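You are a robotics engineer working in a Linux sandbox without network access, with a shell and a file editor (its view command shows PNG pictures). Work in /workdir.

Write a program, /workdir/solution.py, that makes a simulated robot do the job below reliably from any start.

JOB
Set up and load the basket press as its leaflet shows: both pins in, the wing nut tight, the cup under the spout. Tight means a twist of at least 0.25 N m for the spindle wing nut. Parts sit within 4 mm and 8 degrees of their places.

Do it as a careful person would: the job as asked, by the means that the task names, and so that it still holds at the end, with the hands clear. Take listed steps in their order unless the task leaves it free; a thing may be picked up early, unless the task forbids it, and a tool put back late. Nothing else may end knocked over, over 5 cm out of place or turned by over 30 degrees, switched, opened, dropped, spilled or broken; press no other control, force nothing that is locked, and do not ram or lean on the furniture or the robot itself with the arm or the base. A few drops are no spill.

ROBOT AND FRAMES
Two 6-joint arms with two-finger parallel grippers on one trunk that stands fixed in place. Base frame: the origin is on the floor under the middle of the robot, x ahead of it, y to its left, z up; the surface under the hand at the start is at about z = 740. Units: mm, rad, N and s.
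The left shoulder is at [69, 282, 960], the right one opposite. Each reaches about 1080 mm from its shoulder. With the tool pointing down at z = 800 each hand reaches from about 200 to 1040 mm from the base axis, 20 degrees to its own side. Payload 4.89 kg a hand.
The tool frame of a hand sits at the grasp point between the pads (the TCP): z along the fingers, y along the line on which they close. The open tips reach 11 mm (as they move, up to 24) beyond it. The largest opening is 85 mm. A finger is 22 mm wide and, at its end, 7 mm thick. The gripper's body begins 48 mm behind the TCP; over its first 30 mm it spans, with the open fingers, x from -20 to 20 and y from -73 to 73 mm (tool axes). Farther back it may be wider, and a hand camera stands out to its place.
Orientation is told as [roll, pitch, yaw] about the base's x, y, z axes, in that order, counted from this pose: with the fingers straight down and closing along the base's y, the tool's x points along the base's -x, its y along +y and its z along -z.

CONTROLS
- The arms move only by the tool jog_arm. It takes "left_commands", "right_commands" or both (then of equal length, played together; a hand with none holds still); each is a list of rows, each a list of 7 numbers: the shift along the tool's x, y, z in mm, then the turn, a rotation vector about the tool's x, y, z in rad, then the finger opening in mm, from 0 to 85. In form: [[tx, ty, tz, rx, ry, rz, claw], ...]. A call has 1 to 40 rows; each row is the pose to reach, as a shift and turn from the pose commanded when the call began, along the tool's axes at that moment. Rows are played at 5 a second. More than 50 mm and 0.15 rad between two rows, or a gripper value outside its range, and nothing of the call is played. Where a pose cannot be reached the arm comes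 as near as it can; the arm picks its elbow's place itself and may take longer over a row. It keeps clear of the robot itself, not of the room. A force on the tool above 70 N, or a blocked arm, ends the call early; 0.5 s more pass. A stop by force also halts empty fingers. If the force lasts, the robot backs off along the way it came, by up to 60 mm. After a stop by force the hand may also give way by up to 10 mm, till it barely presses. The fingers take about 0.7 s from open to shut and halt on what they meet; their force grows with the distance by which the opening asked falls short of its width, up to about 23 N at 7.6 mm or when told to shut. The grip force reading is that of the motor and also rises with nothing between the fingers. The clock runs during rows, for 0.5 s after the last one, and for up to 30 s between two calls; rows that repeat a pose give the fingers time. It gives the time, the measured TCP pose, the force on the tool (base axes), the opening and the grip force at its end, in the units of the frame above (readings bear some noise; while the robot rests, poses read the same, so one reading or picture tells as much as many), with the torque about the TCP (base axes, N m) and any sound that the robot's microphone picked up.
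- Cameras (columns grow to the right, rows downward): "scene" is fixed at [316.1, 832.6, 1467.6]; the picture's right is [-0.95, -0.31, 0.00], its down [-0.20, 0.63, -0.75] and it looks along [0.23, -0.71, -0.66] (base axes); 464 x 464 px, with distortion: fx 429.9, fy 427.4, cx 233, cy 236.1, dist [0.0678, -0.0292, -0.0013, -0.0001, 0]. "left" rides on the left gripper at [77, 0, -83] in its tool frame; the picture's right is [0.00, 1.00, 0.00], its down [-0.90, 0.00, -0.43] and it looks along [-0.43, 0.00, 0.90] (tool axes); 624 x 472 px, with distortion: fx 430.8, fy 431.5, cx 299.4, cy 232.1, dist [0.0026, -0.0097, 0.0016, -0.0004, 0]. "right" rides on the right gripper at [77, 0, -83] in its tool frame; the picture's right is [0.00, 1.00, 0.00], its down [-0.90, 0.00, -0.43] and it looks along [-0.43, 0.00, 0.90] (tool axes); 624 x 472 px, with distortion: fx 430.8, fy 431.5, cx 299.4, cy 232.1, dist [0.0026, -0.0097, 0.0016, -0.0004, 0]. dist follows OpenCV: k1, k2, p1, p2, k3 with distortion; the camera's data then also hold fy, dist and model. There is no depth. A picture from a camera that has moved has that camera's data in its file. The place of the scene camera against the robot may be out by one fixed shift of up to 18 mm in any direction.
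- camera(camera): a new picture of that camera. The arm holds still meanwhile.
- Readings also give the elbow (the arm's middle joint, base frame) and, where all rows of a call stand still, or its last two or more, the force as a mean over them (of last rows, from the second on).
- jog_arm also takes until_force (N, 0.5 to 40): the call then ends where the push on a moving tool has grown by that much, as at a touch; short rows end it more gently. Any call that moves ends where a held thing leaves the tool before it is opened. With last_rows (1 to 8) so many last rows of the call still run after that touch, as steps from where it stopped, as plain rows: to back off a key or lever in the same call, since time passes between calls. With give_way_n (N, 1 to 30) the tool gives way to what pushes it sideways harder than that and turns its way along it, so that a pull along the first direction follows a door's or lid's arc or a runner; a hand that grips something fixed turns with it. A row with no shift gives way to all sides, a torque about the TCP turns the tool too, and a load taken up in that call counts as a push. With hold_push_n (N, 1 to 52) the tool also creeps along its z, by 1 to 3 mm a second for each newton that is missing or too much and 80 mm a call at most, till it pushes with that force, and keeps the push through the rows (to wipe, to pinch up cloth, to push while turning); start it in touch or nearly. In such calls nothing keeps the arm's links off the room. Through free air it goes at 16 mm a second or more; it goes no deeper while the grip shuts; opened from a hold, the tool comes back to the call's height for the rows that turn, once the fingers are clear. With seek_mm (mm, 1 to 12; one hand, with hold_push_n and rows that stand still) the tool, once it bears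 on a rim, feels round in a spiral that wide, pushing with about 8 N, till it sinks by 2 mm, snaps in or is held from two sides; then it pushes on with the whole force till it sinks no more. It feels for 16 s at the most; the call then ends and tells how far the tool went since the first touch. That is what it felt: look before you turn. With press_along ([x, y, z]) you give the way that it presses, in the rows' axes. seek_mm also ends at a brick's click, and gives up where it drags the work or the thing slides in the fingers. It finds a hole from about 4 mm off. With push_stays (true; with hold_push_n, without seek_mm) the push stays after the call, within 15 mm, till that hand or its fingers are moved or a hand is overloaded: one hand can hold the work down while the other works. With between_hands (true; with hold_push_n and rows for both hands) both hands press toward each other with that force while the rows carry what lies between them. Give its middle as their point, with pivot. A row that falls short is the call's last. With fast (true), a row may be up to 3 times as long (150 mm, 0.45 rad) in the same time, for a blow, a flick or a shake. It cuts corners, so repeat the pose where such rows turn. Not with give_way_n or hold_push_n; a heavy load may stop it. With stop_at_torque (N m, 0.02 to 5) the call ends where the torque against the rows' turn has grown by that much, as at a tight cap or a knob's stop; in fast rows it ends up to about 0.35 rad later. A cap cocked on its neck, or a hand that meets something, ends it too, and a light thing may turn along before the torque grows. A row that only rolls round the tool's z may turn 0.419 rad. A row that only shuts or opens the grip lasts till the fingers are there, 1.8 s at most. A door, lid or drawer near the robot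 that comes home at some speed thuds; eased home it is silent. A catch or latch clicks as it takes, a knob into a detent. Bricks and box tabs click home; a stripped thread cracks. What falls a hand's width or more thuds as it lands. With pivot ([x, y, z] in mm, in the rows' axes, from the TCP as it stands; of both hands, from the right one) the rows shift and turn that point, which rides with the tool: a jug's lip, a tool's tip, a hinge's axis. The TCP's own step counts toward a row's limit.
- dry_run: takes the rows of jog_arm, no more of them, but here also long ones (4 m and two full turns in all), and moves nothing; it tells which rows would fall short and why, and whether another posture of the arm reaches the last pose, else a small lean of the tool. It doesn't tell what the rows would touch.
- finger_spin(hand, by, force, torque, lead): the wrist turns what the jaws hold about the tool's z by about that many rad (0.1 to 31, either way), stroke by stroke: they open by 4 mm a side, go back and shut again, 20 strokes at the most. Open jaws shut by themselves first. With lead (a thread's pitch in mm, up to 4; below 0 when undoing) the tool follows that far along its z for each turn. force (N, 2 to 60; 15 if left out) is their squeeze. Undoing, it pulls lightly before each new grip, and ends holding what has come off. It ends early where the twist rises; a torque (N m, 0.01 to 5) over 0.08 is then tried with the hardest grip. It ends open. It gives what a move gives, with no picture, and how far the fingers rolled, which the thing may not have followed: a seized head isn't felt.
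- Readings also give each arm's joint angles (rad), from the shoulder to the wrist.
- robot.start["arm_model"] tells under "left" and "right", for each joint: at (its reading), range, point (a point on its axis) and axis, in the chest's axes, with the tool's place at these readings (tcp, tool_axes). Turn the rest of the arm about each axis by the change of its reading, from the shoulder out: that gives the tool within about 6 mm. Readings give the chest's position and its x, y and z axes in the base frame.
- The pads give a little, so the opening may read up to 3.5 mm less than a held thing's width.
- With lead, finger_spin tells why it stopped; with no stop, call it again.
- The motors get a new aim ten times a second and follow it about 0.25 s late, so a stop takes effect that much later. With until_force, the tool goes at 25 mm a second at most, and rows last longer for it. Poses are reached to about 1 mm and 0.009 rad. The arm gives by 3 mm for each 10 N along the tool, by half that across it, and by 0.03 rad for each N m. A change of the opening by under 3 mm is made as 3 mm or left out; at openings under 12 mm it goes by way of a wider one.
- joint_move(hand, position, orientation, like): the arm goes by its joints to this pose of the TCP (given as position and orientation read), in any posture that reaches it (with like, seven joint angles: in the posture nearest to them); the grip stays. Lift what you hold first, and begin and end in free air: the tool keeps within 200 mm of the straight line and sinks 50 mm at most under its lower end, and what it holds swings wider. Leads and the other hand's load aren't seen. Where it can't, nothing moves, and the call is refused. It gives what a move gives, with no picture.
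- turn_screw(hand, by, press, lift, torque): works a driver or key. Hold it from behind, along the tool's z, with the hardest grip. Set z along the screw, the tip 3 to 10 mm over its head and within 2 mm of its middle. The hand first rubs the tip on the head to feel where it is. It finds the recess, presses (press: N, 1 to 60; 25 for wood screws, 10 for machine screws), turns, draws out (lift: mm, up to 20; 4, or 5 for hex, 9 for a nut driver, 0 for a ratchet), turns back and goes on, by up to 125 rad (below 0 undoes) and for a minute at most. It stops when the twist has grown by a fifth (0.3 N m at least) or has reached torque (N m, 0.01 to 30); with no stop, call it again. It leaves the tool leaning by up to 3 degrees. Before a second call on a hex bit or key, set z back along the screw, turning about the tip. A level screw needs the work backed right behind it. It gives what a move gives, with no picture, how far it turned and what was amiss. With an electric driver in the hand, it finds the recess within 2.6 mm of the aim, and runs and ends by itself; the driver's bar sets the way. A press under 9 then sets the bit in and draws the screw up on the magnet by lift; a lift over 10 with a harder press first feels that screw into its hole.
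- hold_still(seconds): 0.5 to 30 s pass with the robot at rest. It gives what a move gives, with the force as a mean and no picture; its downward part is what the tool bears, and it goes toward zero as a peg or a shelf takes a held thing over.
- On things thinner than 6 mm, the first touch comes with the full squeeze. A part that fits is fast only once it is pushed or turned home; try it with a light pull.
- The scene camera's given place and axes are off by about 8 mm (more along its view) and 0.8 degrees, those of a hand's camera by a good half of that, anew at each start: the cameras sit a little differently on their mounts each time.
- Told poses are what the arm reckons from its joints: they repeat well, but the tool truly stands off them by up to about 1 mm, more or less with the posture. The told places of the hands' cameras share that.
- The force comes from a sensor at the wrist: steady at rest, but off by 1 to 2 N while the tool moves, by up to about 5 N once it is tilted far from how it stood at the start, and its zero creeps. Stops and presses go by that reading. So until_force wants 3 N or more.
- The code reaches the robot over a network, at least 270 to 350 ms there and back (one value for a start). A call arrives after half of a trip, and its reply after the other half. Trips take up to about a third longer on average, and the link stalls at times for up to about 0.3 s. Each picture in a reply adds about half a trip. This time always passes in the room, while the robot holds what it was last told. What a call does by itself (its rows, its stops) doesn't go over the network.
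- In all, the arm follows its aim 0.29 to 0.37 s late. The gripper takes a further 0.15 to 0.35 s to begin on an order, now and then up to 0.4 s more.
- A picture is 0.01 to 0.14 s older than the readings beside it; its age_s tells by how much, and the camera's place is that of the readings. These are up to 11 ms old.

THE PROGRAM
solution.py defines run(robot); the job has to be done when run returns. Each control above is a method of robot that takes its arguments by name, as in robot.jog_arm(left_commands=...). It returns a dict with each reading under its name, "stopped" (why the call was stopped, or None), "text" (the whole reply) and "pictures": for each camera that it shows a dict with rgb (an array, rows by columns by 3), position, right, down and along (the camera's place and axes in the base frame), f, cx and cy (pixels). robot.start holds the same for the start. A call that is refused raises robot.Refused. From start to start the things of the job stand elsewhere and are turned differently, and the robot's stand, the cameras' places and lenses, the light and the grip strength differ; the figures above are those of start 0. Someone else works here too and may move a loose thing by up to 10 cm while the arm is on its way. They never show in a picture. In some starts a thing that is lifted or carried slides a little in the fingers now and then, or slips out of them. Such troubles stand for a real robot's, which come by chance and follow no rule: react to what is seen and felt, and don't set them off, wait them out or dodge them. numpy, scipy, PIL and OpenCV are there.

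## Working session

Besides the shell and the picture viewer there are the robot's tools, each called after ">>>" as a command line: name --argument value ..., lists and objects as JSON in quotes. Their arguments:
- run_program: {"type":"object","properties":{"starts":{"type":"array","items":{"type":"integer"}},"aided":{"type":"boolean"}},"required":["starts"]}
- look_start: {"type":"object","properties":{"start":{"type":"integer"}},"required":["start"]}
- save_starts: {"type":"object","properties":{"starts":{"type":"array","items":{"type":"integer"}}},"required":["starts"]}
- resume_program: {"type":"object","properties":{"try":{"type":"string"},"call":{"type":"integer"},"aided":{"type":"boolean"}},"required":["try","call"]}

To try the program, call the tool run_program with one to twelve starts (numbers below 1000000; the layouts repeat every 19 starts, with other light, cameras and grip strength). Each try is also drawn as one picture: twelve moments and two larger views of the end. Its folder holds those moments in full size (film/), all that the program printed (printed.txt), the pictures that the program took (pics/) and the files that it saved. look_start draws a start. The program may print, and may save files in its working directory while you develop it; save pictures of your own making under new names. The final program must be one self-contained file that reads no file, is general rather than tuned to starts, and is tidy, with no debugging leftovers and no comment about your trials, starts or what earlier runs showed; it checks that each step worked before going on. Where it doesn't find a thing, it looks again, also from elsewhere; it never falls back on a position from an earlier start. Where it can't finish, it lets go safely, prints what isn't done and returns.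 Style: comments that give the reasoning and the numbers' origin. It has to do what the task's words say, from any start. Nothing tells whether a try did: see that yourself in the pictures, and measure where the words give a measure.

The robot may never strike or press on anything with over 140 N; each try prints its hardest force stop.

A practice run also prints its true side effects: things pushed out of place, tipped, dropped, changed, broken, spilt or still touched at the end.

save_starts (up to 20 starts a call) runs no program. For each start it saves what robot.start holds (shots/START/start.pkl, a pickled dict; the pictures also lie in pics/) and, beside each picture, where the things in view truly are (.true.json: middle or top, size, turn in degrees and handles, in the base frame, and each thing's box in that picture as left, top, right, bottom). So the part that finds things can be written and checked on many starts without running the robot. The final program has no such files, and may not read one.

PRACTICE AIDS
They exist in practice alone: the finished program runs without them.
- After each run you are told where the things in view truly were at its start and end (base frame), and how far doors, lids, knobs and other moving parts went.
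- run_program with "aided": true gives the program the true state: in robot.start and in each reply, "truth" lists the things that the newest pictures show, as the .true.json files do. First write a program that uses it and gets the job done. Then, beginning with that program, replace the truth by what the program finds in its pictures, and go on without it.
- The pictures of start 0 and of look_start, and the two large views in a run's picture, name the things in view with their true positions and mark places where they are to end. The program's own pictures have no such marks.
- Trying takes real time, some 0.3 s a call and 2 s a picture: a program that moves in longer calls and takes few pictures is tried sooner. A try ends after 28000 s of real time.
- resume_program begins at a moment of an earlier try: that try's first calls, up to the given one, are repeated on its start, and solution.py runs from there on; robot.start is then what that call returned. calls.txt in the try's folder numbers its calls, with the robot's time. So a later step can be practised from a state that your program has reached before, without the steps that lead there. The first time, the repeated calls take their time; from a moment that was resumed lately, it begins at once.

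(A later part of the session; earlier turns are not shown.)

```bash
cd /workdir; cat src/f_body.py src/g_arm.py
```

```text
# --------------------------------------------------------------------------------------
# The robot's body: gripper outline (measured from pictures of one hand) and arm geometry.
# --------------------------------------------------------------------------------------
WIDE = 85.0
FINGER = Shape(Solid(box(-11.5, 11.5, 0, 7.5), -38, 0.5, edges=""),
               Solid(box(-11.5, 11.5, 7, 14), -38, -5, edges=""),
               Solid(box(-16, 16, -2, 34), -58, -34, edges=""))


def tip_reach(opening):
    """How far the fingertips stand past the TCP: they swing on a 57 mm link, from 11 to 24.7."""
    return np.sqrt(57.15 ** 2 - (opening / 2 - 5.2) ** 2) - 32.4


def finger_poses(opening):
    return [flat(yaw=turn) @ pose((0, opening / 2, tip_reach(opening))) for turn in (0, np.pi)]


def beads(a, b, radius, spacing=None):
    """Balls (x, y, z, radius) that fill the rod from a to b."""
    a, b = np.array(a, float), np.array(b, float)
    count = int(np.linalg.norm(b - a) / (spacing or 0.7 * radius)) + 2
    return np.c_[np.linspace(a, b, count), np.full(count, float(radius))]


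@functools.lru_cache(maxsize=None)
def gripper_balls(opening):
    """The gripper as balls in the tool's frame; the radii hold a margin, none at the pads."""
    y, tip = opening / 2, tip_reach(opening)
    knuckle = (66 - 0.08 * (WIDE - opening), -88 + 0.27 * (WIDE - opening))
    side = [beads((x, y + dy, tip), (x, y + dy, tip - 37), 0, 5)
            for x in (-11, -5.5, 0, 5.5, 11) for dy in (0, 7)]
    side += [beads((x, y + 13, tip - 7), (x, y + 13, tip - 37), 0.5, 6) for x in (-8, 0, 8)]
    for x in (-1, 1):
        side += [beads((7 * x, y + 7, tip - 44), (7 * x, y + 25, tip - 48), 8.5),
                 beads((7 * x, y + 25, tip - 48), (7 * x, *knuckle), 8.5),
                 beads((8 * x, y + 7, tip - 44), (13 * x, 13, -77), 8.5)]
    side += [beads((0, 6, -66), (0, 26, -84), 19)]
    side = np.vstack(side)
    return np.vstack([side, side * (1, -1, 1, 1), beads((0, 0, -125), (0, 0, -200), 44),
                      beads((-36, 0, -100), (-36, 0, -110), 26), beads((45, 0, -118), (82, 0, -100), 22)])


class Kinematics:
    """A six-joint arm with an offset wrist, in the posture it starts in (elbow up)."""

    def __init__(self, model, chest, outward):
        points = apply(chest, model["point"])
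        self.base, self.outward = points[0], outward
        self.limits = np.array(model["range"], float)[[0, 1, 3, 4, 5, 6]]
        self.shoulder_in = np.linalg.norm(points[1] - points[0])
        self.wrist_in = np.linalg.norm(points[5] - points[4])
        self.forearm = np.linalg.norm(points[4] - points[3])
        across = unit(points[0] - points[1])
        self.elbow_in = (points[0] - points[3]) @ across
        self.upper_arm = np.linalg.norm(np.cross(points[3] - points[1], across))
        axis = chest[:3, :3] @ np.array(model["axis"][5], float)
        tcp = apply(chest, model["tcp"])
        self.wrist_link = abs((points[6] - points[5]) @ axis)
        self.tool_length = np.linalg.norm(np.cross(tcp - points[5], axis))

    def _frame(self, heading):
        return np.array([np.cos(heading), np.sin(heading), 0]), np.array([-np.sin(heading), np.cos(heading), 0])

    def solve(self, T, slack=0.05):
        """Joint angles for a tool pose, or None if it lies out of reach or near a joint's end."""
        axis = T[:3, 2]
        wrist = T[:3, 3] - self.tool_length * axis - self.base
        offset, distance = self.elbow_in + self.wrist_in, np.hypot(wrist[0], wrist[1])
        if distance < 1.5 * offset:
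            return None
        heading = np.arctan2(wrist[1], wrist[0]) + self.outward * np.arcsin(offset / distance)
        ahead, left = self._frame(heading)
        swing = np.arccos(np.clip(-self.outward * axis @ left, -1, 1))
        if not 0.35 < swing < np.pi - 0.35:  # the wrist is singular with the tool along `left`
            return None
        link = unit(np.cross(axis, left))
        forward, rise = (wrist - self.wrist_link * link) @ ahead, (wrist - self.wrist_link * link)[2]
        bend = (forward ** 2 + rise ** 2 - self.upper_arm ** 2 - self.forearm ** 2) / (2 * self.upper_arm * self.forearm)
        if not -1 < bend < np.cos(0.2 + slack):  # an arm almost straight follows badly
            return None
        elbow = np.arccos(bend)
        shoulder = np.arctan2(forward, rise) - np.arctan2(self.forearm * np.sin(elbow),
                                                          self.upper_arm + self.forearm * bend)
        pitch = np.arctan2(-link[2], link @ ahead)
        roll = np.arctan2(np.cross(-link, T[:3, 0]) @ axis, -link @ T[:3, 0])
        joints = np.array([-self.outward * heading, shoulder, elbow, shoulder + elbow - pitch, swing,
                           -self.outward * roll])
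        inside = (joints > self.limits[:, 0] + slack) & (joints < self.limits[:, 1] - slack)
        return joints if inside.all() else None

    def chain(self, joints):
        """Elbow, the three wrist points, the sideways direction and the tool's pose."""
        ahead, left = self._frame(-self.outward * joints[0])
        inward = -self.outward * left
        shoulder, fore, pitch = joints[1], joints[1] + joints[2], joints[1] + joints[2] - joints[3]
        elbow = self.base + self.elbow_in * inward + self.upper_arm * (np.sin(shoulder) * ahead + np.cos(shoulder) * UP)
        first = elbow + self.forearm * (np.sin(fore) * ahead + np.cos(fore) * UP)
        second = first + self.wrist_in * inward
        link = np.cos(pitch) * ahead - np.sin(pitch) * UP
        third = second + self.wrist_link * link
        axis = np.sin(joints[4]) * np.cross(left, link) + np.cos(joints[4]) * inward
        T = np.eye(4)
        T[:3] = np.c_[-link, np.cross(link, axis), axis, third + self.tool_length * axis]
        return elbow, first, second, third, inward, T @ flat(yaw=-self.outward * joints[5])

    def tool(self, joints):
        return self.chain(joints)[-1]

    def screws(self, joints):
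        """How each joint shifts and turns the hand, per rad: one column a joint, in the base frame."""
        back = inv(self.tool(joints))
        return np.transpose([twist_of(self.tool(joints + step) @ back) for step in 1e-4 * np.eye(6)]) / 1e-4

    def balls(self, joints):
        """The arm as balls, each some 8 mm thicker than its link; the first rows are the wrist's."""
        elbow, first, second, third, inward, T = self.chain(joints)
        link, upper = unit(third - second), elbow + (self.shoulder_in - self.elbow_in) * inward
        wrist = np.vstack([beads(second - 20 * link, third, 50), beads(third - 20 * T[:3, 2], third + 40 * T[:3, 2], 48),
                           beads(first - 15 * inward, second, 50)])
        links = np.vstack([beads(elbow, first, 52), beads(elbow, upper + 15 * inward, 68),
                           beads(upper, self.base + self.shoulder_in * inward, 66),
                           beads(self.base + self.shoulder_in * inward, self.base, 72),
                           beads(self.base, self.base - 160 * UP, 80)])
        return wrist, links


# --------------------------------------------------------------------------------------
# Moving: what stands in the way, and arms that go round it.
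# --------------------------------------------------------------------------------------
FAR = 40.0  # clearances are only worked out up to this
TRAVEL_MARGIN = 15.0


class Trouble(Exception):
    """A step did not work out; the caller may try it another way."""


class Stuck(Exception):
    """The job cannot go on."""


class Surprise(Trouble):
    """The hand felt something else than it should have, near a point."""

    def __init__(self, point, message):
        super().__init__(message)
        self.point = point


class Lost(Surprise):
    """A thing is no longer where it was thought to be."""

    def __init__(self, thing, message):
        super().__init__(thing.middle, message)
        self.thing = thing


class Thing:
    """Something on the table, with the pose at which it was last seen or left."""

    def __init__(self, shape, T, kind=None, margin=0.0):
        self.shape, self.pose, self.kind, self.margin = shape, T, kind, margin
        self.place = None  # the place in the press that it fills

    @property
    def middle(self):
        return apply(self.pose, self.shape.middle)

    def balls(self):
        points = self.shape.points[::len(self.shape.points) // 200 + 1]
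        return np.c_[points, np.zeros(len(points))]


def moved(T, balls):
    return np.c_[apply(T, balls[:, :3]), balls[:, 3]]


def ball_gap(a, b):
    return (cdist(a[:, :3], b[:, :3]) - a[:, 3:] - b[:, 3]).min()


class World:
    def __init__(self, table):
        self.table = table
        self.unseen = 290.0  # till the table is surveyed, anything may stand a leaflet high on it
        self.things, self.press = [], None
        self.failed = []  # the grasps that did not work

    def clearance(self, balls, ignore=(), table=True):
        """The least distance of the balls from the table and from the things on it."""
        points, radii = balls[:, :3], balls[:, 3]
        least = FAR
        if table:
            over = points[:, 0] > 200  # the table begins in front of the robot's stand
            least = (points[over, 2] - radii[over]).min(initial=np.inf) - self.table - self.unseen
        for thing in self.things:
            if thing not in ignore:
                near = np.linalg.norm(points - thing.middle, axis=1) - radii < thing.shape.radius + FAR
                if near.any():
                    distance = thing.shape.distance(apply(inv(thing.pose), points[near]))
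                    least = min(least, (distance - radii[near]).min() - thing.margin)
        return min(least, FAR)

    def bulk(self, ignore=()):
        return [(thing.shape, thing.pose) for thing in self.things if thing not in ignore]


class Arm:
    def __init__(self, robot, side, world):
        self.robot, self.side, self.world = robot, side, world
        self.outward = 1 if side == "left" else -1
        chest = pose(robot.start["chest position"])
        chest[:3, :3] = np.array(robot.start["chest axes"]).T
        self.kinematics = Kinematics(robot.start["arm_model"][side], chest, self.outward)
        self.lens, self.other = Lens(), None
        self.held, self.hold, self.grasp = None, None, None  # hold: its pose in the tool's frame
        self.note(robot.start)
        self.told_aim, self.asked_opening = self.told, WIDE  # what was last commanded
        self.mount = inv(self.told) @ View(robot.start["pictures"][side], self.lens, self.screws).told

    # ---- readings and pictures
    def note(self, reply):
        def reading(name):
            return np.array(reply[f"{self.side}_{name}"], float)

        self.told = pose(reading("position"), Rotation.from_euler("xyz", reading("orientation")).as_rotvec()) @ TOOL_DOWN
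        self.joints = reading("joint angles")[[0, 1, 3, 4, 5, 6]]
        self.screws = self.kinematics.screws(self.joints)
        self.force, self.torque = reading("force"), reading("wrist_torque")
        self.opening, self.squeeze = float(reading("opening")), float(reading("grasp_force"))
        self.stopped = reply["stopped"]
        if self.held:
            self.held.pose = self.tool @ self.hold

    @property
    def tool(self):
        return self.lens.correction(self.screws) @ self.told

    @property
    def aim(self):
        return self.lens.correction(self.screws) @ self.told_aim

    def fingers(self):
        return [(FINGER, self.tool @ T) for T in finger_poses(min(self.opening, WIDE))]

    def look(self):
        picture = self.robot.camera(camera=self.side)["pictures"][self.side]
        return View(picture, self.lens, self.screws, self.fingers() + self.other.fingers())

    def aimed(self, target, distance, heading=0.0, slant=0.0):
        """The tool pose from which the camera sees the target, slanting by that much toward heading."""
        camera = flat(*target, heading) @ pose(turn=(0, -slant, 0)) @ TOOL_DOWN @ flat(z=-distance, yaw=np.pi / 2)
        return camera @ inv(self.mount @ self.lens.offset)

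    def downward(self):
        """The way down, along the tool's axes."""
        return [float(-part) for part in self.aim[2, :3]]

    # ---- plain moves
    def send(self, poses, opening=None, **options):
        """Play tool poses as rows; returns why it stopped early, if it did."""
        if opening is not None:
            self.asked_opening = float(np.clip(opening, 0, WIDE))
        poses = list(poses)
        while poses:
            rows = []
            while poses and len(rows) < 40:
                step = inv(self.aim) @ poses[0]
                if rows and np.linalg.norm(turn_of(step)) > 3.1416:  # a rotation vector wraps at pi
                    break
                rows.append([*map(float, step[:3, 3]), *map(float, turn_of(step)), self.asked_opening])
                last = self.told_aim @ step
                poses.pop(0)
            reply = self.robot.jog_arm(**{f"{self.side}_commands": rows}, **options)
            self.note(reply)
            self.other.note(reply)
            self.told_aim = self.told if self.stopped or "hold_push_n" in options else last
            if self.held and self.opening < self.grasp.width / 2:
                thing, self.held = self.held, None
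                raise Lost(thing, f"the {thing.kind.name} slipped out of the fingers")
            if self.stopped:
                break
        return self.stopped

    def line(self, goal, step=25.0, opening=None, **options):
        return self.send(steps(self.aim, goal, step), opening, **options)

    def rise(self, *heights):
        """Go straight up through these heights, one row each."""
        self.send([shifted(self.aim, height * UP) for height in heights])

    def grip(self, opening):
        self.send([self.aim] * 2, opening)

    # ---- planned moves
    def body(self):
        """This arm as balls, for the other one to keep off."""
        return np.vstack([*self.kinematics.balls(self.joints), beads(self.tool[:3, 3], apply(self.tool, (0, 0, -110)), 100)])

    def clearance(self, path, opening, load=None, ignore=()):
        """The least clearance along a list of joint angles; load: balls in the tool's frame."""
        gripper, other = gripper_balls(round(opening)), self.other.body()
        balls, least = [], FAR
        for joints in path:
            wrist, links = self.kinematics.balls(joints)
            T = self.kinematics.tool(joints)
            hand = moved(T, gripper if load is None else np.vstack([gripper, load]))
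            bulky = hand[hand[:, 3] > 8]
            least = min(least, ball_gap(bulky, links) + 10, ball_gap(np.vstack([bulky, wrist, links]), other))
            balls += [hand, wrist, links]
        return min(least, self.world.clearance(np.vstack(balls), (self.held, *ignore)))

    def room(self, T, opening, ignore=()):
        """The clearance at one tool pose, as if the other arm were away; the tips may near the table."""
        joints = self.kinematics.solve(T, slack=0.12)
        if joints is None:
            return -np.inf
        hand, (wrist, links) = moved(T, gripper_balls(round(opening))), self.kinematics.balls(joints)
        bulky = hand[hand[:, 3] > 8]
        if hand[:, 2].min() < self.world.table + 0.4:
            return -np.inf
        return min(ball_gap(bulky, links) + 10, self.world.clearance(np.vstack([bulky, wrist, links]), ignore),
                   self.world.clearance(hand[hand[:, 3] <= 8], ignore, table=False))

    def sweep(self, start, end, step, turn):
        """Joint angles from start to end, so close that the tool moves by step and turn at most."""
        tools = [self.kinematics.tool(joints) for joints in np.linspace(start, end, 7)]
        count = 6 * max(max(d / step, a / turn) for d, a in map(gap, tools, tools[1:]))
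        return np.linspace(start, end, int(count) + 2)

    def route(self, goal, opening):
        """A short chain of joint angles to the goal that keeps clear of everything."""
        solve, load = self.kinematics.solve, moved(self.hold, self.held.balls()) if self.held else None
        ends = [self.joints, solve(goal, slack=0.0)]
        if ends[1] is None:
            raise Trouble("a pose lies out of reach")
        margins = [min(TRAVEL_MARGIN, self.clearance([end], opening, load) - 1) for end in ends]
        if margins[1] < -1:
            raise Trouble("a pose is not clear")
        nodes, blocked, free = list(ends), set(), set()
        rng = np.random.default_rng(1)
        for scatter in (0, 0.15, 0.3, 0.5):
            # Waypoints: raised, and where the reach gives out drawn in toward the shoulder.
            for share, rise in itertools.product((0, 0.5, 1), (50, 110, 180, 260, 340)):
                T = self.kinematics.tool(ends[0] + share * (ends[1] - ends[0]) + rng.normal(size=6) * scatter)
                back = unit((self.kinematics.base - T[:3, 3]) * (1, 1, 0))
                options = (solve(shifted(T, rise * UP + pull * back)) for pull in (0, 60, 130, 220))
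                joints = next((option for option in options if option is not None), None)
                if joints is not None and self.clearance([joints], opening, load) > TRAVEL_MARGIN:
                    nodes.append(joints)
            places = np.array([self.kinematics.tool(joints)[:3, 3] for joints in nodes])
            costs = cdist(places, places) + 60 * cdist(nodes, nodes) + 30
            while True:
                chain = cheapest_chain(costs, blocked)
                if chain is None:
                    break
                for leg in zip(chain, chain[1:]):
                    if leg not in free:
                        margin = min([TRAVEL_MARGIN] + [margins[k] for k in leg if k < 2])
                        path = self.sweep(nodes[leg[0]], nodes[leg[1]], 15, 0.12)
                        if self.clearance(path, opening, load) < margin:
                            blocked.add(leg)
                            break
                        free.add(leg)
                else:
                    return [nodes[k] for k in chain]
        raise Trouble("no clear way")

    def travel(self, goal, opening=None):
        # Rows count from the commanded pose, which is not told after a stop. In free air the
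        # reading stands for it.
        self.told_aim = self.told
        opening = self.asked_opening if opening is None else opening
        chain = self.route(goal, self.opening if self.held else max(opening, self.opening))
        step = 30 if self.held else 45  # a row may be 50 mm and 0.15 rad
        path = np.vstack([self.sweep(a, b, step, 0.13)[1:] for a, b in zip(chain, chain[1:])])
        poses = [self.aim] + [self.kinematics.tool(joints) for joints in path]
        # Ease in and out.
        poses = [between(poses[0], poses[1], 0.35)] + poses[1:-1] + [between(poses[-2], goal, 0.7), goal, goal]
        self.send(poses, opening)
        if self.stopped or gap(self.tool, goal)[0] > 12:
            raise Trouble(f"the {self.side} arm did not get there ({self.stopped})")
        self.told_aim = self.told


def cheapest_chain(costs, blocked):
    """Dijkstra from node 0 to node 1, leaving out the blocked legs."""
    queue, done = [(0.0, (0,))], set()
    while queue:
        cost, chain = heapq.heappop(queue)
        here = chain[-1]
        if here == 1:
            return chain
        if here not in done:
            done.add(here)
            for there in range(len(costs)):
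                if there not in done and (here, there) not in blocked:
                    heapq.heappush(queue, (cost + costs[here, there], chain + (there,)))
    return None
```

```bash
cd /workdir; cat src/h_plan.py src/i_bench.py
```

```text
# --------------------------------------------------------------------------------------
# Planning: where each part goes, the ways to hold it, and the choice among them.
# --------------------------------------------------------------------------------------
HOVER = 85.0  # from this far behind a grasp, the part lies in the middle of the hand's picture
LEANS = np.radians([0, 12, -12, 24, -24, 36, -36, 48, -48])


class Grasp:
    """A way to hold a part: the tool's pose in the part's frame, and the width between the pads."""

    def __init__(self, tool, width, play, cost):
        self.tool, self.width, self.cost = tool, width, cost
        self.opening = min(WIDE, width + 2 * play)  # on the way to the part
        self.release = min(WIDE, width + 7)


def pinches(spot, heading, width, bite, cost=0.0, leans=LEANS, play=6.0, rest=np.eye(4)):
    """Grasps from above that close on a spot along a level line, leaning about that line.

    The pads' lowest corner ends bite mm under the spot; a leaning pad meets the spot near that
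    corner. Spot and heading are those of the part as it rests.
    """
    grasps = []
    for lean in leans:
        aside = 9.6 * np.sin(lean)
        depth = (bite - (11 - abs(aside)) * abs(np.sin(lean))) / np.cos(lean)
        tool = (inv(rest) @ flat(*spot, heading - np.pi / 2) @ TOOL_DOWN @ pose(turn=(0, lean, 0))
                @ pose((aside, 0, depth - tip_reach(width))))
        grasps += [Grasp(tool @ flat(yaw=flip), width, play, cost + 1.5 * lean ** 2) for flip in (0, np.pi)]
    return grasps


# A half is held by its wall, at a gap between two staves, so that each pad lies on both.
HALF_GRASPS = [grasp for k in range(-3, 4) for bite, cost in ((12, 0), (6, 0.5))
               for grasp in pinches((*turned(np.array([56.3, 0]), k * np.pi / 10), HALF_HEIGHT - 9), k * np.pi / 10,
                                    7.5, bite, cost + 0.06 * k * k, LEANS[:7], play=7)]
GRASPS = {
    BLACK_HALF: HALF_GRASPS,
    SILVER_HALF: HALF_GRASPS,
    # Bags and boards are held across, beside the notch, where the inner finger clears the spindle.
    MASH_BAG: [grasp for y in (-26, -22, 22, 26)
               for grasp in pinches((24.5, y, BAG_HEIGHT - 12), 0, 46, 9, 0.1 * (abs(y) - 22), play=8)],
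    HALF_MOON: [grasp for y in (-26, -22, 22, 26)
                for grasp in pinches((25, y, 8), 0, 48, 6, 0.1 * (abs(y) - 22))],
    PRESS_BLOCK: pinches((0, 0, 15), 0, 73.4, 7) + [
        grasp for x in (-24, 0, 24) for grasp in pinches((x, 0, 16), np.pi / 2, 21.4, 8, 0.3 + abs(x) / 50)],
    THRUST_PLATE: [grasp for k in range(12) for grasp in pinches((0, 0, 16), k * np.pi / 12, 32, 5.5)],
    WING_NUT: pinches((0, 0, 13), np.pi / 2, 28.4, 8) + pinches((0, 0, 14), 0, 59.2, 7, 0.5),
    MUST_CUP: [grasp for k in range(12) for grasp in pinches((0, 0, 30), k * np.pi / 12, 47, 8)],
    # A pin lies flat and has to stand: the hand's leans before and after add up to a right angle.
    BASKET_PIN: pinches((10, 0, 7), np.pi / 2, 14, 5.5, leans=np.radians([0, 10, -10, 20, -20, 27, -27, 34, -34, 45, -45, 54, -54]),
                        rest=BASKET_PIN.rest),
}


class Place:
    """Where a part belongs, in the press's frame.

    mouth: the height from which on the part has to be well lined up.
    drop: the fingers do not fit into the basket beside this part, so they let go at its rim.
    entry: the part comes down that far to the side of its place and then moves in.
    thread: the part is let go that far above its place, and then screwed down.
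    """

    def __init__(self, name, kind, T, mouth, drop=False, entry=(0, 0, 0), thread=0.0):
        self.name, self.kind, self.pose, self.mouth = name, kind, T, mouth
        self.drop, self.entry, self.thread = drop, np.array(entry, float), thread
        self.free_turn = kind is BASKET_PIN or kind is WING_NUT or not kind.repeats
        count = 24 if self.free_turn else kind.repeats
        self.variants = [T @ flat(z=thread, yaw=2 * np.pi * k / count) for k in range(count)]
        self.thing, self.done = None, False

    def error(self, T):
        """How far the middle of a part at T is from its place (mm), and how far it is turned (rad)."""
        D, middle = inv(self.pose) @ T, self.kind.shape.middle
        turn = 0.0 if self.free_turn else wrap(yaw_of(D), 2 * np.pi / self.kind.repeats)
        return np.linalg.norm(apply(D, middle) - middle), np.hypot(turn, tilt_of(D))


BOARD_LEVEL = FLOOR + BAG_HEIGHT
BLOCK_LEVEL = BOARD_LEVEL + BOARD_HEIGHT
PLATE_LEVEL = BLOCK_LEVEL + BLOCK_HEIGHT
NUT_LEVEL = PLATE_LEVEL + PLATE_HEIGHT
FIRST_TURN = 1.5  # the nut is turned this far onto the thread before it is let go


def leaflet():
    """The leaflet's steps in their order. The back of the press is its side away from the spout."""
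    sides = (("back", 0), ("front", np.pi))
    return [
        Place("black-hooped half", BLACK_HALF, flat(z=FLOOR), FLOOR + 3),
        # The halves meet with hardly a gap, and the tray leaves 8 mm round them.
        Place("silver-hooped half", SILVER_HALF, flat(z=FLOOR, yaw=np.pi), FLOOR + 3, entry=(-4, 0, 0)),
        *(Place(f"{name} pin", BASKET_PIN, flat(0, y, FLOOR + SILVER_LUG_TOP), FLOOR + SILVER_LUG_TOP)
          for name, y in (("first", -POST_Y), ("second", POST_Y))),
        *(Place(f"{name} mash bag", MASH_BAG, flat(z=FLOOR, yaw=yaw), RIM, drop=True) for name, yaw in sides),
        *(Place(f"{name} board", HALF_MOON, flat(z=BOARD_LEVEL, yaw=yaw), RIM, drop=True) for name, yaw in sides),
        *(Place(f"{name} block", PRESS_BLOCK, flat(0, y, BLOCK_LEVEL), RIM) for name, y in (("first", 20), ("second", -20))),
        Place("thrust plate", THRUST_PLATE, flat(z=PLATE_LEVEL), SPINDLE_TOP),
        Place("wing nut", WING_NUT, flat(z=NUT_LEVEL), SPINDLE_TOP, thread=SPINDLE_TOP - 4 - NUT_LEVEL),
        # The spout overhangs the cup's rim by 9 mm.
        Place("cup", MUST_CUP, flat(CUP_X, 0, CUP_LEVEL), CUP_LEVEL, entry=(-15, 0, 0))]


def tightness(room):
    """What a clearance costs: nothing from 8 mm on, and under 1 mm it will not do."""
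    return np.inf if room < 1 else max(0.0, 8 - room) ** 2 / 16


def strain(arm, T):
    """What a posture costs: a nearly straight elbow or a wrist near its end leaves no way to correct."""
    joints = arm.kinematics.solve(T, slack=0.12)
    if joints is None:
        return np.inf
    return 2 * max(0.0, 0.7 - joints[2]) + max(0.0, abs(joints[5]) - 2.4) + max(0.0, abs(joints[4] - np.pi / 2) - 0.7)


def slant_of(T):
    """How far the z axis of a tool or camera is from pointing straight down."""
    return np.pi - tilt_of(T)


def taking_cost(arm, thing, grasp):
    """The cost of taking a thing where it lies."""
    tool = thing.pose @ grasp.tool
    cost = strain(arm, tool) + 2 * max(0.0, slant_of(tool @ arm.mount) - 0.5) ** 2  # steep views measure best
    cost += 2 * arm.world.failed.count(grasp)
    for T, opening, ignore in ((tool, grasp.opening, ()), (tool, grasp.width, (thing,)),
                               (tool @ flat(z=-25), grasp.opening, ()), (tool @ flat(z=-55), grasp.opening, ()),
                               (tool @ flat(z=-HOVER), WIDE, ()), (shifted(tool, 40 * UP), grasp.width, (thing,)),
                               (shifted(tool, 100 * UP), grasp.width, (thing,))):
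        if cost < np.inf:
            cost += tightness(arm.room(T, opening, ignore) + 3 * (T is not tool))
    return cost


def release_pose(world, place, target, hold, width):
    """The pose at which a part is let go that lies at hold in the tool's frame."""
    if place is None or not place.drop:
        return target
    tips = apply(target @ inv(hold), gripper_balls(round(width))[:, :3])[:, 2].min()
    return shifted(target, max(0.0, world.press.pose[2, 3] + RIM + 1.5 - tips) * UP)


def giving_cost(arm, thing, grasp, target, place=None):
    """The cost of bringing a thing down to a pose, in the press or on the table."""
    world = arm.world
    tool = release_pose(world, place, target, inv(grasp.tool), grasp.width) @ grasp.tool
    ignore = [thing]
    if place and place.drop:
        ignore += [other for other in world.things if other.place and other.kind in (BLACK_HALF, SILVER_HALF)]
    rise = max(60.0, world.press.pose[2, 3] + SPINDLE_TOP + 20 - target[2, 3]) if place else 100.0
    cost = strain(arm, tool) + 0.03 * (tool[2, 3] - (target @ grasp.tool)[2, 3])
    stations = [shifted(tool, height * UP) for height in (0, 25, rise)]
    if place and place.kind is BASKET_PIN:
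        # From some 28 degrees off the pin's axis the camera sees the point past the head, and
        # sees it shift against the hole whichever way.
        sight = unit((tool @ arm.mount)[:3, 3] - target[:3, 3])
        cost += 8 * (np.arccos(sight[2]) - 0.5) ** 2
    if place and place.entry.any():
        stations += [shifted(T, world.press.pose[:3, :3] @ place.entry) for T in stations]
    if place and place.thread:
        stations += [target @ flat(z=z, yaw=-turn) @ grasp.tool
                  for z, turn in ((0, FIRST_TURN / 2), (0, FIRST_TURN), (60, FIRST_TURN))]
    for T in stations:
        if cost < np.inf:
            cost += tightness(arm.room(T, grasp.release, ignore) + 3 * (T[2, 3] > tool[2, 3] + 1))
    return cost


def cheapest(options, bound=np.inf):
    """The (cost, choice) that costs least, of (least cost, choice, function that gives the rest)."""
    best = (bound, None)
    for least, choice, rest in sorted(options, key=lambda option: option[0]):
        if least < best[0]:
            best = min(best, (least + rest(), choice), key=lambda pair: pair[0])
    return best


def direct_move(arms, thing, targets, place=None):
    """The cheapest (cost, (arm, grasp, target)) that brings a thing to one of the targets in one go."""
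    def options():
        for arm, grasp in itertools.product(arms, GRASPS[thing.kind]):
            if strain(arm, thing.pose @ grasp.tool) < np.inf:
                taking = functools.lru_cache(functools.partial(taking_cost, arm, thing, grasp))
                for target in targets:
                    def rest(taking=taking, arm=arm, grasp=grasp, target=target):
                        return taking() + (giving_cost(arm, thing, grasp, target, place) if taking() < np.inf else 0)

                    yield grasp.cost, (arm, grasp, target), rest

    return cheapest(options())


def way_round(arms, thing, targets, place, spots):
    """The cheapest (cost, (arm, grasp, pose)) that lays a thing where a direct move can follow."""
    holds = list(itertools.product(arms, GRASPS[thing.kind]))

    def usable(cost_of):
        costs = [(grasp.cost + cost_of(arm, grasp), arm, grasp) for arm, grasp in holds]
        return sorted((entry for entry in costs if entry[0] < np.inf), key=lambda entry: entry[0])

    firsts = usable(lambda arm, grasp: taking_cost(arm, thing, grasp))
    seconds = usable(lambda arm, grasp: min(giving_cost(arm, thing, grasp, T, place) for T in targets))
    best, start = (np.inf, None), thing.pose
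    for T in spots if firsts and seconds else ():
        thing.pose = T
        first = cheapest((cost, (arm, grasp, T), functools.partial(giving_cost, arm, thing, grasp, T))
                         for cost, arm, grasp in firsts)
        if first[1]:
            second = cheapest((cost, arm, functools.partial(taking_cost, arm, thing, grasp)) for cost, arm, grasp in seconds)
            best = min(best, (first[0] + second[0], first[1]), key=lambda pair: pair[0])
        if best[0] < firsts[0][0] + seconds[0][0] + 1.5:
            break
    thing.pose = start
    return best


# --------------------------------------------------------------------------------------
# Knowing the table: a survey with both hand cameras, and a fresh look before each grasp.
# --------------------------------------------------------------------------------------
AREA = np.array([(250, -700), (1200, 700)])  # all that the arms can reach of the table
STOCK = {SILVER_HALF: 1, BLACK_HALF: 1, MASH_BAG: 2, HALF_MOON: 2, THRUST_PLATE: 1, WING_NUT: 1,
         MUST_CUP: 1, BASKET_PIN: 2, PIN_HOLDER: 1, PRESS_BLOCK: 2}
SEEN = 0.3  # the least support of a fit to a part that is looked at closely


class Bench:
    """The two arms, and what they know of the table."""

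    def __init__(self, robot):
        self.world = World(TABLE)
        self.arms = [Arm(robot, side, self.world) for side in ("left", "right")]
        self.arms[0].other, self.arms[1].other = self.arms[::-1]
        self.floor_plan = None

    def park(self, arm):
        aside = flat(340, arm.outward * 600, self.world.table + 400) @ TOOL_DOWN
        if gap(arm.tool, aside)[0] > 20:
            arm.travel(aside, WIDE)

    def visit(self, arm, T):
        """The view from a tool pose, in a list that is empty if the arm cannot get there."""
        try:
            self.park(arm.other)
            arm.travel(T, WIDE)
        except Trouble:
            return []
        return [arm.look()]

    def sweep_table(self, shift=0.0):
        """Views of the whole table from above; the hand turns between them, for the calibration."""
        views = []
        for arm in self.arms:
            for x, y, heading, slant in ((400, 450, 0.2, 0), (420, 130, -0.9, 0), (670, 110, 0.6, 0.1), (950, 120, -0.5, 0.5),
                                         (900, 450, 0.1, 0.4), (640, 520, 1.2, 0.2)):
                target = (x + shift, arm.outward * (y - shift), self.world.table)
                views += self.visit(arm, arm.aimed(target, 490, arm.outward * heading + shift / 100, slant))
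        return views

    def look_round(self, arm, target, distance, count, slants=(-0.5, -0.15, 0.2, 0.55), start=None):
        """Views of a point from as different sides as the arm can reach, beginning near the pose start."""
        def apart(A, B):
            return np.dot(gap(A @ arm.mount, B @ arm.mount), (1, 60))

        start = arm.tool if start is None else start
        easels = [(thing.shape, thing.pose) for thing in self.world.things if thing.shape is EASEL]
        options = [arm.aimed(target, distance, heading, slant)
                   for heading in np.arange(12) * np.pi / 6 for slant in slants]
        options = [T for T in options if arm.room(T, WIDE) > 20 and not any(
            shape.hides(apply(inv(U), [target]), (inv(U) @ T @ arm.mount)[:3, 3])[0] for shape, U in easels)]
        views, visited = [], []
        while options and len(views) < count:
            ranks = [-min(apart(T, U) for U in visited) if visited else apart(T, start) for T in options]
            visited.append(options.pop(int(np.argmin(ranks))))
            views += self.visit(arm, visited[-1])
        return views

    def look_at(self, target, distance, count):
        """Views of a point by the nearer arm, and by the other one as far as they are too few."""
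        views = []
        for arm in sorted(self.arms, key=lambda arm: np.linalg.norm(target - arm.kinematics.base)):
            views += self.look_round(arm, target, distance, count - len(views))
        return views

    def survey(self):
        """Find the press, set the cameras right on it, then find the easels and the parts."""
        world, views = self.world, []
        for shift in (0, 90, -70):
            views += self.sweep_table(shift)
            learn_wood(views, world.table)
            guesses = Chart(views, *AREA, world.table).matches(THE_PRESS)[:1]
            if guesses:
                press = fit(PRESS, guesses[0], views, (5, 5, 0.01, 1e-5, 1e-5, 0.04))[0]
                press, support = calibrate(press, views, (6, 3, 1.5))
                if support > 0.5:
                    break
        else:
            raise Trouble("the press was not found")
        world.press = Thing(PRESS, press)
        world.things = [world.press]
        while len(world.things) < 5:
            T = Chart(views, *(AREA + ((0, -300), (100, 300))), world.table, world.bulk([world.press])).easel()
            if T is None:
                break
            world.things.append(Thing(EASEL, T, margin=3.0))
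        world.unseen = HALF_HEIGHT + 10  # no loose part is taller
        # Only close views tell a camera's shift from its turn.
        for arm in self.arms[::-1]:
            views += self.look_round(arm, apply(press, (-30, 0, 70)), 235, 5)
        world.press.pose = calibrate(press, views, (4, 2, 1, 0))[0]
        world.table = world.press.pose[2, 3]
        self.floor_plan = self.take_stock(views, *AREA).bare()
        world.unseen = 0.0

    def missing(self, kind):
        return STOCK[kind] - sum(thing.kind is kind for thing in self.world.things)

    def take_stock(self, views, low, high):
        """Add the missing parts that these views show between two corners."""
        world = self.world
        chart = Chart(views, low, high, world.table, [(thing.shape, thing.pose) for thing in world.things if thing.shape is EASEL])
        for kind in STOCK:
            if self.missing(kind):
                world.things += [Thing(kind.shape, T, kind) for quality, T in chart.find(kind, world.bulk())[:self.missing(kind)]
                                 if quality > kind.bar]
        return chart

    def review(self, point):
        """Look round a point, where something may have been moved or have fallen."""
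        world = self.world
        spot = np.array([*point[:2], world.table])
        world.unseen = HALF_HEIGHT + 10
        views = self.look_at(spot, 400, 3)
        world.unseen = 0.0
        near = [thing for thing in world.things
                if views and thing.kind and not thing.place and np.linalg.norm(thing.middle - spot) < 160]
        world.things = [thing for thing in world.things if thing not in near]
        self.take_stock(views, spot - 240, spot + 240)
        for thing in near:
            if self.missing(thing.kind) and not overlaps(thing.shape, thing.pose, world.bulk()):
                with contextlib.suppress(Lost):
                    self.see_again(thing, views)
                    world.things.append(thing)

    def search(self, kind):
        """Look over the whole table for a loose part of a kind."""
        world = self.world
        for shift in (60, -50):
            world.unseen = HALF_HEIGHT + 10
            self.take_stock(self.sweep_table(shift), *AREA)
            world.unseen = 0.0
            if any(thing.kind is kind and not thing.place for thing in world.things):
                return
        raise Stuck(f"a {kind.name} was not found")

    def see_again(self, thing, views):
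        """Fit a loose thing anew."""
        kind, world = thing.kind, self.world
        axes = thing.pose @ inv(kind.rest)
        axes[:3, 3] = thing.middle
        # Only two views tell whether it lies flat or with one end raised.
        spread = (3, 3, 1, 1e-5, 0.08, 0.1) if kind is BASKET_PIN and len(views) > 1 else (3, 3, 0.1, 1e-5, 1e-5, 0.08)
        T, support = fit(thing.shape, thing.pose, views, spread, world.bulk([thing]), axes)
        if support * kind.likeness([T], views, [view.open_pixels() for view in views])[0] ** 0.15 < SEEN:
            raise Lost(thing, f"the {kind.name} is not where it had been")
        thing.pose = shifted(T, max(0.0, world.table - apply(T, thing.shape.points)[:, 2].min()) * UP)

    def see_press(self, views):
        """The press as these views have it: this takes out what the arm is off by in this posture."""
        press = self.world.press
        T, support = fit(PRESS, press.pose, views, (0.4, 0.4, 0.2, 1e-5, 1e-5, 0.001), self.world.bulk([press]))
        return T if support > 0.4 else press.pose

    def free_spots(self, thing):
        """Poses on bare table, clear of all else, in which a thing can be laid down; near ones first."""
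        places, room = (array[::10, ::10] for array in self.floor_plan)
        places = places[room > thing.shape.radius + 10]
        middle = np.array([520, 0, self.world.table])  # both arms reach well here
        order = np.argsort(np.linalg.norm(places - middle, axis=1) + 0.3 * np.linalg.norm(places - thing.middle, axis=1))
        clear = [place for place in places[order] if FAR <= self.world.clearance(
            np.array([(*place + 20 * UP, thing.shape.radius)]), [thing], table=False)]
        rest = thing.kind.rest
        centred = shifted(rest, -apply(rest, thing.shape.middle) * (1, 1, 0))
        return [flat(*place, yaw) @ centred for place in clear[:12] for yaw in np.arange(8) * np.pi / 4]
```

```bash
cd /workdir; cat src/j_job.py
```

```text
# --------------------------------------------------------------------------------------
# The job: take each part, bring it to its place, and see that it sits there.
# --------------------------------------------------------------------------------------
class Wrench:
    """A hand that works the nut from straight above, holding its hub between the wings."""
    PITCH = 2.0
    CLEAR = 68.0  # this opening passes round the wings
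    TWIST = 0.6  # N m: the 0.25 that is asked for, and twice the reading's chatter on top

    def __init__(self, arm, nut):
        self.arm, self.nut, self.hold = arm, nut, GRASPS[WING_NUT][0].tool
        self.level, self.roll = NUT_LEVEL, 0.0  # the nut's height, and the wrist's last joint

    def tool_at(self, level, roll):
        arm = self.arm
        for turn in (0, np.pi):
            joints = arm.kinematics.solve(arm.world.press.pose @ flat(z=level, yaw=turn) @ self.hold)
            if joints is not None:
                return arm.kinematics.tool(np.r_[joints[:5], -arm.outward * roll])
        raise Trouble("the wing nut is out of reach")

    def room(self):
        try:
            return min(self.arm.room(self.tool_at(NUT_LEVEL + height, roll), self.CLEAR, [self.nut])
                       for height in (0, HOVER) for roll in np.arange(-1.6, 2.9, 0.4))
        except Trouble:
            return -np.inf

    def rolled(self, end):
        """Rolls from the present one to end; a row that only rolls may take 0.419 rad."""
        return np.linspace(self.roll, end, int(abs(end - self.roll) / 0.4) + 2)[1:]

    def stroke(self):
        """Up to half a turn with the nut; tells whether the twist rose."""
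        def level(roll):
            return max(self.level - (roll - self.roll) * self.PITCH / (2 * np.pi), NUT_LEVEL)

        arm = self.arm
        arm.grip(0)
        stopped = arm.send([self.tool_at(level(roll), roll) for roll in self.rolled(np.pi / 2)], stop_at_torque=0.12)
        reached = -arm.outward * arm.joints[5] if stopped else np.pi / 2
        self.level, self.roll = level(reached), reached
        return bool(stopped)

    def pull_tight(self):
        """Turn on in small steps, each held still for a steady reading; tells whether it got tight.

        The hub slips in the pads till the wings bear on the fingers, some 0.45 rad on.
        """
        arm, twists = self.arm, [0.0]
        while self.roll < 2.85 and min(twists[-2:]) < self.TWIST:
            self.roll += 0.05 if twists[-1] > self.TWIST / 2 else 0.1
            arm.send([self.tool_at(self.level, self.roll)] * 4)
            twists.append(arm.torque[2])
        arm.grip(WIDE)
        arm.send([arm.aim] * 3)
        return min(twists[-2:]) - arm.torque[2] > 0.8 * self.TWIST

    def screw_down(self, seen):
        """Work the nut from where it is seen, in the press's frame; tells whether it got tight."""
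        arm, press = self.arm, self.arm.world.press.pose
        self.level = max(seen[2, 3], NUT_LEVEL)
        self.roll = wrap(yaw_of(inv(self.tool_at(self.level, 0)) @ press @ seen @ self.hold), np.pi)
        arm.line(self.tool_at(self.level + 40, self.roll), opening=self.CLEAR)
        tight = False
        if not arm.line(self.tool_at(self.level, self.roll), step=5, until_force=6):
            for _ in range(int(2 * (self.level - NUT_LEVEL) / self.PITCH) + 5):
                if self.stroke():
                    tight = self.pull_tight()
                    break
                arm.grip(self.CLEAR)
                arm.send([self.tool_at(self.level, roll) for roll in self.rolled(-np.pi / 2)])
                self.roll = -np.pi / 2
        arm.rise(5, 15, 30, 45, 60)
        self.nut.pose = press @ flat(z=self.level)
        return tight


class Job(Bench):
    def __init__(self, robot):
        super().__init__(robot)
        self.places = leaflet()

    # ---- taking and laying down
    def choose(self, place):
        """The thing for a place, and the move that brings it there or onto the way there."""
        world = self.world
        loose = [thing for thing in world.things if thing.kind is place.kind and thing.place in (None, place)]
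        if not loose:
            self.search(place.kind)
            return self.choose(place)
        loose = [thing for thing in loose if thing.place] or loose
        targets = [world.press.pose @ variant for variant in place.variants]
        (cost, move), thing = min(((direct_move(self.arms, thing, targets, place), thing) for thing in loose),
                                  key=lambda pair: pair[0][0])
        if cost < 5:
            return thing, move, True
        (detour, step), other = min(((way_round(self.arms, thing, targets, place, self.free_spots(thing)), thing)
                                     for thing in loose), key=lambda pair: pair[0][0])
        if detour + 0.5 < cost:
            return other, step, False
        if move is None:
            raise Stuck(f"no grasp brings the {place.name} to its place")
        return thing, move, True

    def grasp(self, arm, thing, grasp):
        """Look at a thing once more and close the fingers on it."""
        self.world.failed.append(grasp)
        hover = thing.pose @ grasp.tool @ flat(z=-HOVER)
        views = []
        if thing.kind is BASKET_PIN or slant_of(hover @ arm.mount) > 0.7:
            views = self.look_round(arm, thing.middle, 190, 1, (-0.15, 0.2), hover)
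        self.park(arm.other)
        arm.travel(hover, WIDE)
        views.append(arm.look())
        if thing.place:
            self.measure(thing.place, views)
        else:
            self.see_again(thing, views)
        if taking_cost(arm, thing, grasp) == np.inf:
            raise Trouble(f"the {thing.kind.name} needs another grasp")
        tool = thing.pose @ grasp.tool
        arm.line(tool @ flat(z=-50), step=12, opening=grasp.opening)
        if arm.line(tool, step=5, until_force=6) and gap(arm.tool, tool)[0] > 2.5:
            arm.line(tool @ flat(z=-HOVER))
            raise Surprise(thing.middle, f"the fingers met something on the way to the {thing.kind.name}")
        arm.grip(0)
        if not grasp.width - 5 < arm.opening < grasp.width + 4:
            arm.grip(grasp.opening)
            arm.line(tool @ flat(z=-HOVER))
            raise Surprise(thing.middle, f"the {thing.kind.name} is not between the pads")
        arm.held, arm.hold, arm.grasp = thing, inv(arm.tool) @ thing.pose, grasp
        self.world.failed.pop()

    def take(self, arm, thing, grasp):
        self.grasp(arm, thing, grasp)
        height = 90
        if thing.place:
            height = max(height, self.world.table + SPINDLE_TOP + 18 - thing.pose[2, 3])
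            arm.line(shifted(arm.aim, self.world.press.pose[:3, :3] @ thing.place.entry + UP), step=3)
            thing.place.thing = thing.place = None
        arm.rise(3, 8, 16, *np.linspace(28, height, int(height / 17)))
        self.see_hold(arm)

    def see_hold(self, arm):
        """Take a picture and fit the held thing in it; returns the view.

        Its distance from the camera hardly shows and is kept as it was. If it is seen to have
        slid or swung between the pads, it has gone the way that its weight pulls it.
        """
        thing, view = arm.held, arm.look()
        pads = arm.tool @ flat(z=tip_reach(arm.opening) - 8)
        sight = unit(pads[:3, 3] - view.eye)

        def fitted(way, spread):
            x, _, z = way @ pads[:3, :3]
            return fit(thing.shape, thing.pose, [view], spread, axes=pads @ pose(turn=(0, np.arctan2(x, z), 0)))

        still = fitted(sight, (0.8, 0.8, 0.05, 0.015, 0.03, 0.02))
        slid = fitted(-UP, (0.6, 0.8, 6, 0.03, 0.25, 0.05))
        shown = abs((apply(slid[0], thing.shape.middle) - thing.middle) @ np.cross(sight, pads[:3, 1]))
        changed = shown > 1.8 and slid[1] > still[1] - 0.03 or gap(slid[0], still[0])[1] > 0.05 and slid[1] > still[1] + 0.08
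        T, support = slid if changed or still[1] < SEEN else still
        if support < SEEN:
            raise Trouble(f"the {thing.kind.name} does not lie in the fingers as it should")
        arm.hold, thing.pose = inv(arm.tool) @ T, T
        return view

    def best_target(self, arm, targets, place=None):
        """The target to which the held thing is best brought, as it lies in the fingers now."""
        grasp = copy.copy(arm.grasp)
        grasp.tool = inv(arm.hold)
        target = cheapest((0.002 * rank, T, functools.partial(giving_cost, arm, arm.held, grasp, T, place))
                          for rank, T in enumerate(targets))[1]
        if target is None:
            raise Trouble(f"the {arm.held.kind.name} cannot be set down as it is held")
        return target

    def touch_down(self, arm, tool, force=4):
        """Lower the held thing till it stands; returns how much higher than planned that was."""
        arm.line(shifted(tool, -4 * UP), step=2, until_force=force)
        return arm.tool[2, 3] - tool[2, 3]

    def let_go(self, arm, height=60):
        arm.held = None
        arm.grip(arm.grasp.release)
        arm.rise(4, 10, *np.linspace(20, height, int(height / 25) + 1))

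    def lay_down(self, arm, target):
        """Set the held thing down on the table."""
        thing = arm.held
        arm.travel(shifted(target, 80 * UP) @ inv(arm.hold))
        with contextlib.suppress(Trouble):  # if it cannot be seen, the touch tells the height
            self.see_hold(arm)
        if not arm.line(shifted(target, 12 * UP) @ inv(arm.hold), step=5, until_force=6):
            self.touch_down(arm, target @ inv(arm.hold))
        self.let_go(arm)
        thing.pose = target

    def put_aside(self, arm):
        self.lay_down(arm, self.best_target(arm, self.free_spots(arm.held)))

    # ---- setting in
    def set_in(self, arm, place, target):
        """Bring the held thing to its place and let go of it there; returns the tool's pose there."""
        world, thing = self.world, arm.held
        targets = sorted((world.press.pose @ variant for variant in place.variants), key=lambda T: gap(T, target)[1])
        variant = inv(world.press.pose) @ self.best_target(arm, targets, place)

        def tool_at(press, height, entry=1):
            T = release_pose(world, place, press @ shifted(variant, entry * place.entry), arm.hold, arm.grasp.width)
            return shifted(T, height * UP) @ inv(arm.hold)

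        def line_up(height):
            views = [self.see_hold(arm)]
            press = self.see_press(views)
            if place.kind is BASKET_PIN:
                for half in self.places[:2]:
                    with contextlib.suppress(Lost):
                        self.measure(half, views)
            self.best_target(arm, [world.press.pose @ variant], place)
            arm.line(tool_at(press, height), step=10)
            return press

        bottom = apply(tool_at(world.press.pose, 0) @ arm.hold, thing.shape.points)[:, 2].min() - world.table
        above, near = SPINDLE_TOP + 18 - bottom, max(0.0, place.mouth + 6 - bottom)
        arm.travel(tool_at(world.press.pose, above))
        for _ in range(3):
            try:
                if not arm.line(tool_at(line_up(above), near), step=5, until_force=6):
                    press = line_up(near)
                    if self.seat(arm, place, tool_at(press, 0), tool_at(press, 0, 0)):
                        break
            except Trouble:
                if arm.held:
                    arm.line(shifted(arm.aim, (tool_at(world.press.pose, above) - arm.aim)[2, 3] * UP), step=15)
                raise
            arm.line(shifted(arm.aim, (tool_at(world.press.pose, 0) - arm.aim)[:3, 3] * (1, 1, 0) + 2 * UP), step=3)
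            arm.line(tool_at(world.press.pose, above), step=15)
        else:
            raise Surprise(world.press.middle, f"the {place.name} does not go into its place")
        if place.thread:
            self.start_thread(arm)
        tool, thing.place, place.thing = arm.aim, place, thing
        self.let_go(arm, max(60, SPINDLE_TOP + 40 + world.table - arm.tool[2, 3]))
        if not place.thread:
            thing.pose = world.press.pose @ variant
        return tool

    def seat(self, arm, place, beside, tool):
        """The last few mm; tells whether the held thing got to its place."""
        if place.drop:
            return not arm.line(tool, step=3, until_force=5)
        if place.entry.any():
            if arm.line(shifted(beside, 4 * UP), step=2, until_force=5):
                return False
            arm.line(shifted(tool, 4 * UP), step=2, until_force=5)
            tool = shifted(tool, (arm.aim - tool)[:3, 3] * (1, 1, 0))
        if place.kind is BASKET_PIN:
            return self.thread_pin(arm, tool)
        return self.touch_down(arm, tool, 7 if place.mouth == SPINDLE_TOP else 4) < 3

    def thread_pin(self, arm, tool):
        """Lower the held pin through both lugs into the post; tells whether it went in.

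        The point goes into each lug's hole where that is seen, and draws the lug along to the next.
        """
        post, path = (tool @ arm.hold)[:3, 3], []
        for half, depths in ((self.places[1], (-4, 6)), (self.places[0], (6, 13.5))):
            holes = apply(half.thing.pose, [(0, -POST_Y, 0), (0, POST_Y, 0)])
            aside = min((holes - post) * (1, 1, 0), key=np.linalg.norm)
            path += [shifted(tool, aside + (PIN_SHAFT - depth) * UP) for depth in depths]
        path = [arm.aim, *path, shifted(tool, (PIN_SHAFT - 13.5) * UP), shifted(tool, -3 * UP)]
        rows = [T for A, B in zip(path, path[1:]) for T in steps(A, B, 1.5)]
        # The post begins 15 mm down. A pin that is 5 mm into it finds the rest of its way alone;
        # one that meets nothing at all has missed the lugs.
        return bool(arm.send(rows, until_force=7)) and arm.tool[2, 3] - tool[2, 3] < PIN_SHAFT - 20

    def measure(self, place, views):
        """Fit the part in a place against the press; returns its pose in the press's frame."""
        world, thing = self.world, place.thing
        press = self.see_press(views)
        turns = np.arange(10) * np.pi / 10 if place.thread else [0.0]  # the nut's wings may point anywhere
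        close, wide = (max((fit(thing.shape, thing.pose @ flat(yaw=turn), views, spread, world.bulk([thing]))
                            for turn in turns), key=lambda pair: pair[1])
                       for spread in ((1.5, 1.5, 0.8, 0.01, 0.01, 0.04), (4, 4, 4, 0.08, 0.08, 0.15)))
        T, support = wide if wide[1] > close[1] + 0.05 else close
        if support < SEEN:
            raise Lost(thing, f"the {place.name} is not seen in its place")
        thing.pose = world.press.pose @ inv(press) @ T
        return inv(press) @ T

    def sits(self, place, views):
        """Whether a part sits well in its place; a doubt is settled by views from other sides."""
        # The job allows 4 mm and 0.14 rad. The halves have to be closer, for the lugs to meet.
        limits = (2.5, 0.03) if place.kind in (BLACK_HALF, SILVER_HALF) else (3.0, 0.1)
        with contextlib.suppress(Lost):
            if np.less(place.error(self.measure(place, views)), limits).all():
                return True
        views = views + self.look_at(place.thing.middle, 230, 2)
        return np.less(place.error(self.measure(place, views)), limits).all()

    # ---- the wing nut
    def start_thread(self, arm):
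        """Turn the held nut onto the first thread under a light push, so that it stays."""
        axis = self.world.press.pose
        turns = [axis @ flat(yaw=-turn) @ inv(axis) @ arm.aim for turn in np.linspace(0, FIRST_TURN, 12)[1:]]
        arm.send(turns, hold_push_n=4, press_along=arm.downward())

    def tighten(self, place):
        """Run the nut down and pull it tight; returns views of it."""
        nut = place.thing
        wrenches = [Wrench(arm, nut) for arm in sorted(self.arms, key=lambda arm: gap(arm.tool, nut.pose)[0])]
        wrench = next((wrench for wrench in wrenches if wrench.room() > 1), None)
        if wrench is None:
            raise Stuck("there is no room to turn the wing nut")
        tight = False
        for _ in range(4):
            views = self.visit(wrench.arm, wrench.tool_at(NUT_LEVEL + HOVER, 0))
            if tight:
                return views
            seen = self.measure(place, views)
            if np.hypot(*seen[:2, 3]) > 3.5 or tilt_of(seen) > 0.12:
                raise Trouble("the wing nut is not square on the spindle")
            tight = wrench.screw_down(seen)
        raise Stuck("the wing nut does not come tight")

    # ---- the whole
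    def attempt(self, place):
        """One try at a step of the leaflet; tells whether the step is over."""
        if not (place.thread and place.thing):
            thing, (arm, grasp, target), direct = self.choose(place)
            self.take(arm, thing, grasp)
            if not direct:
                self.lay_down(arm, self.best_target(arm, [target] + self.free_spots(thing)))
                return False
            tool = self.set_in(arm, place, target)
        views = self.tighten(place) if place.thread else (
            self.visit(arm, tool @ flat(z=-HOVER - 20)) or self.look_at(place.thing.middle, 230, 1))
        place.done = self.sits(place, views)
        return place.done or place.drop or place.thread > 0

    def fill(self, place):
        """Do a step of the leaflet, and try it anew as long as something goes amiss."""
        doubts = []  # points round which the table may have changed
        for _ in range(10):
            try:
                for arm in self.arms:
                    if arm.held:
                        self.put_aside(arm)
                while doubts:
                    self.review(doubts.pop())
                if self.attempt(place):
                    return
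            except Trouble as trouble:
                print(f"{place.name}: {trouble}")
                if isinstance(trouble, Surprise):
                    doubts.append(trouble.point)
                if isinstance(trouble, Lost):
                    self.world.things.remove(trouble.thing)
                    place.thing = None
        raise Stuck(f"the {place.name} did not get into its place")

    def withdraw(self):
        """Set down what is still held, and take both hands away."""
        for arm in self.arms:
            with contextlib.suppress(Trouble):
                if arm.held:
                    self.put_aside(arm)
            with contextlib.suppress(Trouble):
                if not arm.held:
                    self.park(arm)


def run(robot):
    job = Job(robot)
    try:
        job.survey()
        for place in job.places:
            job.fill(place)
    except (Stuck, Trouble, robot.Refused) as reason:
        print(f"Stopped: {reason}")
    job.withdraw()
    undone = [place.name for place in job.places if not place.done]
    print("Not done: " + ", ".join(undone) if undone else "The press is set up and loaded.")
```

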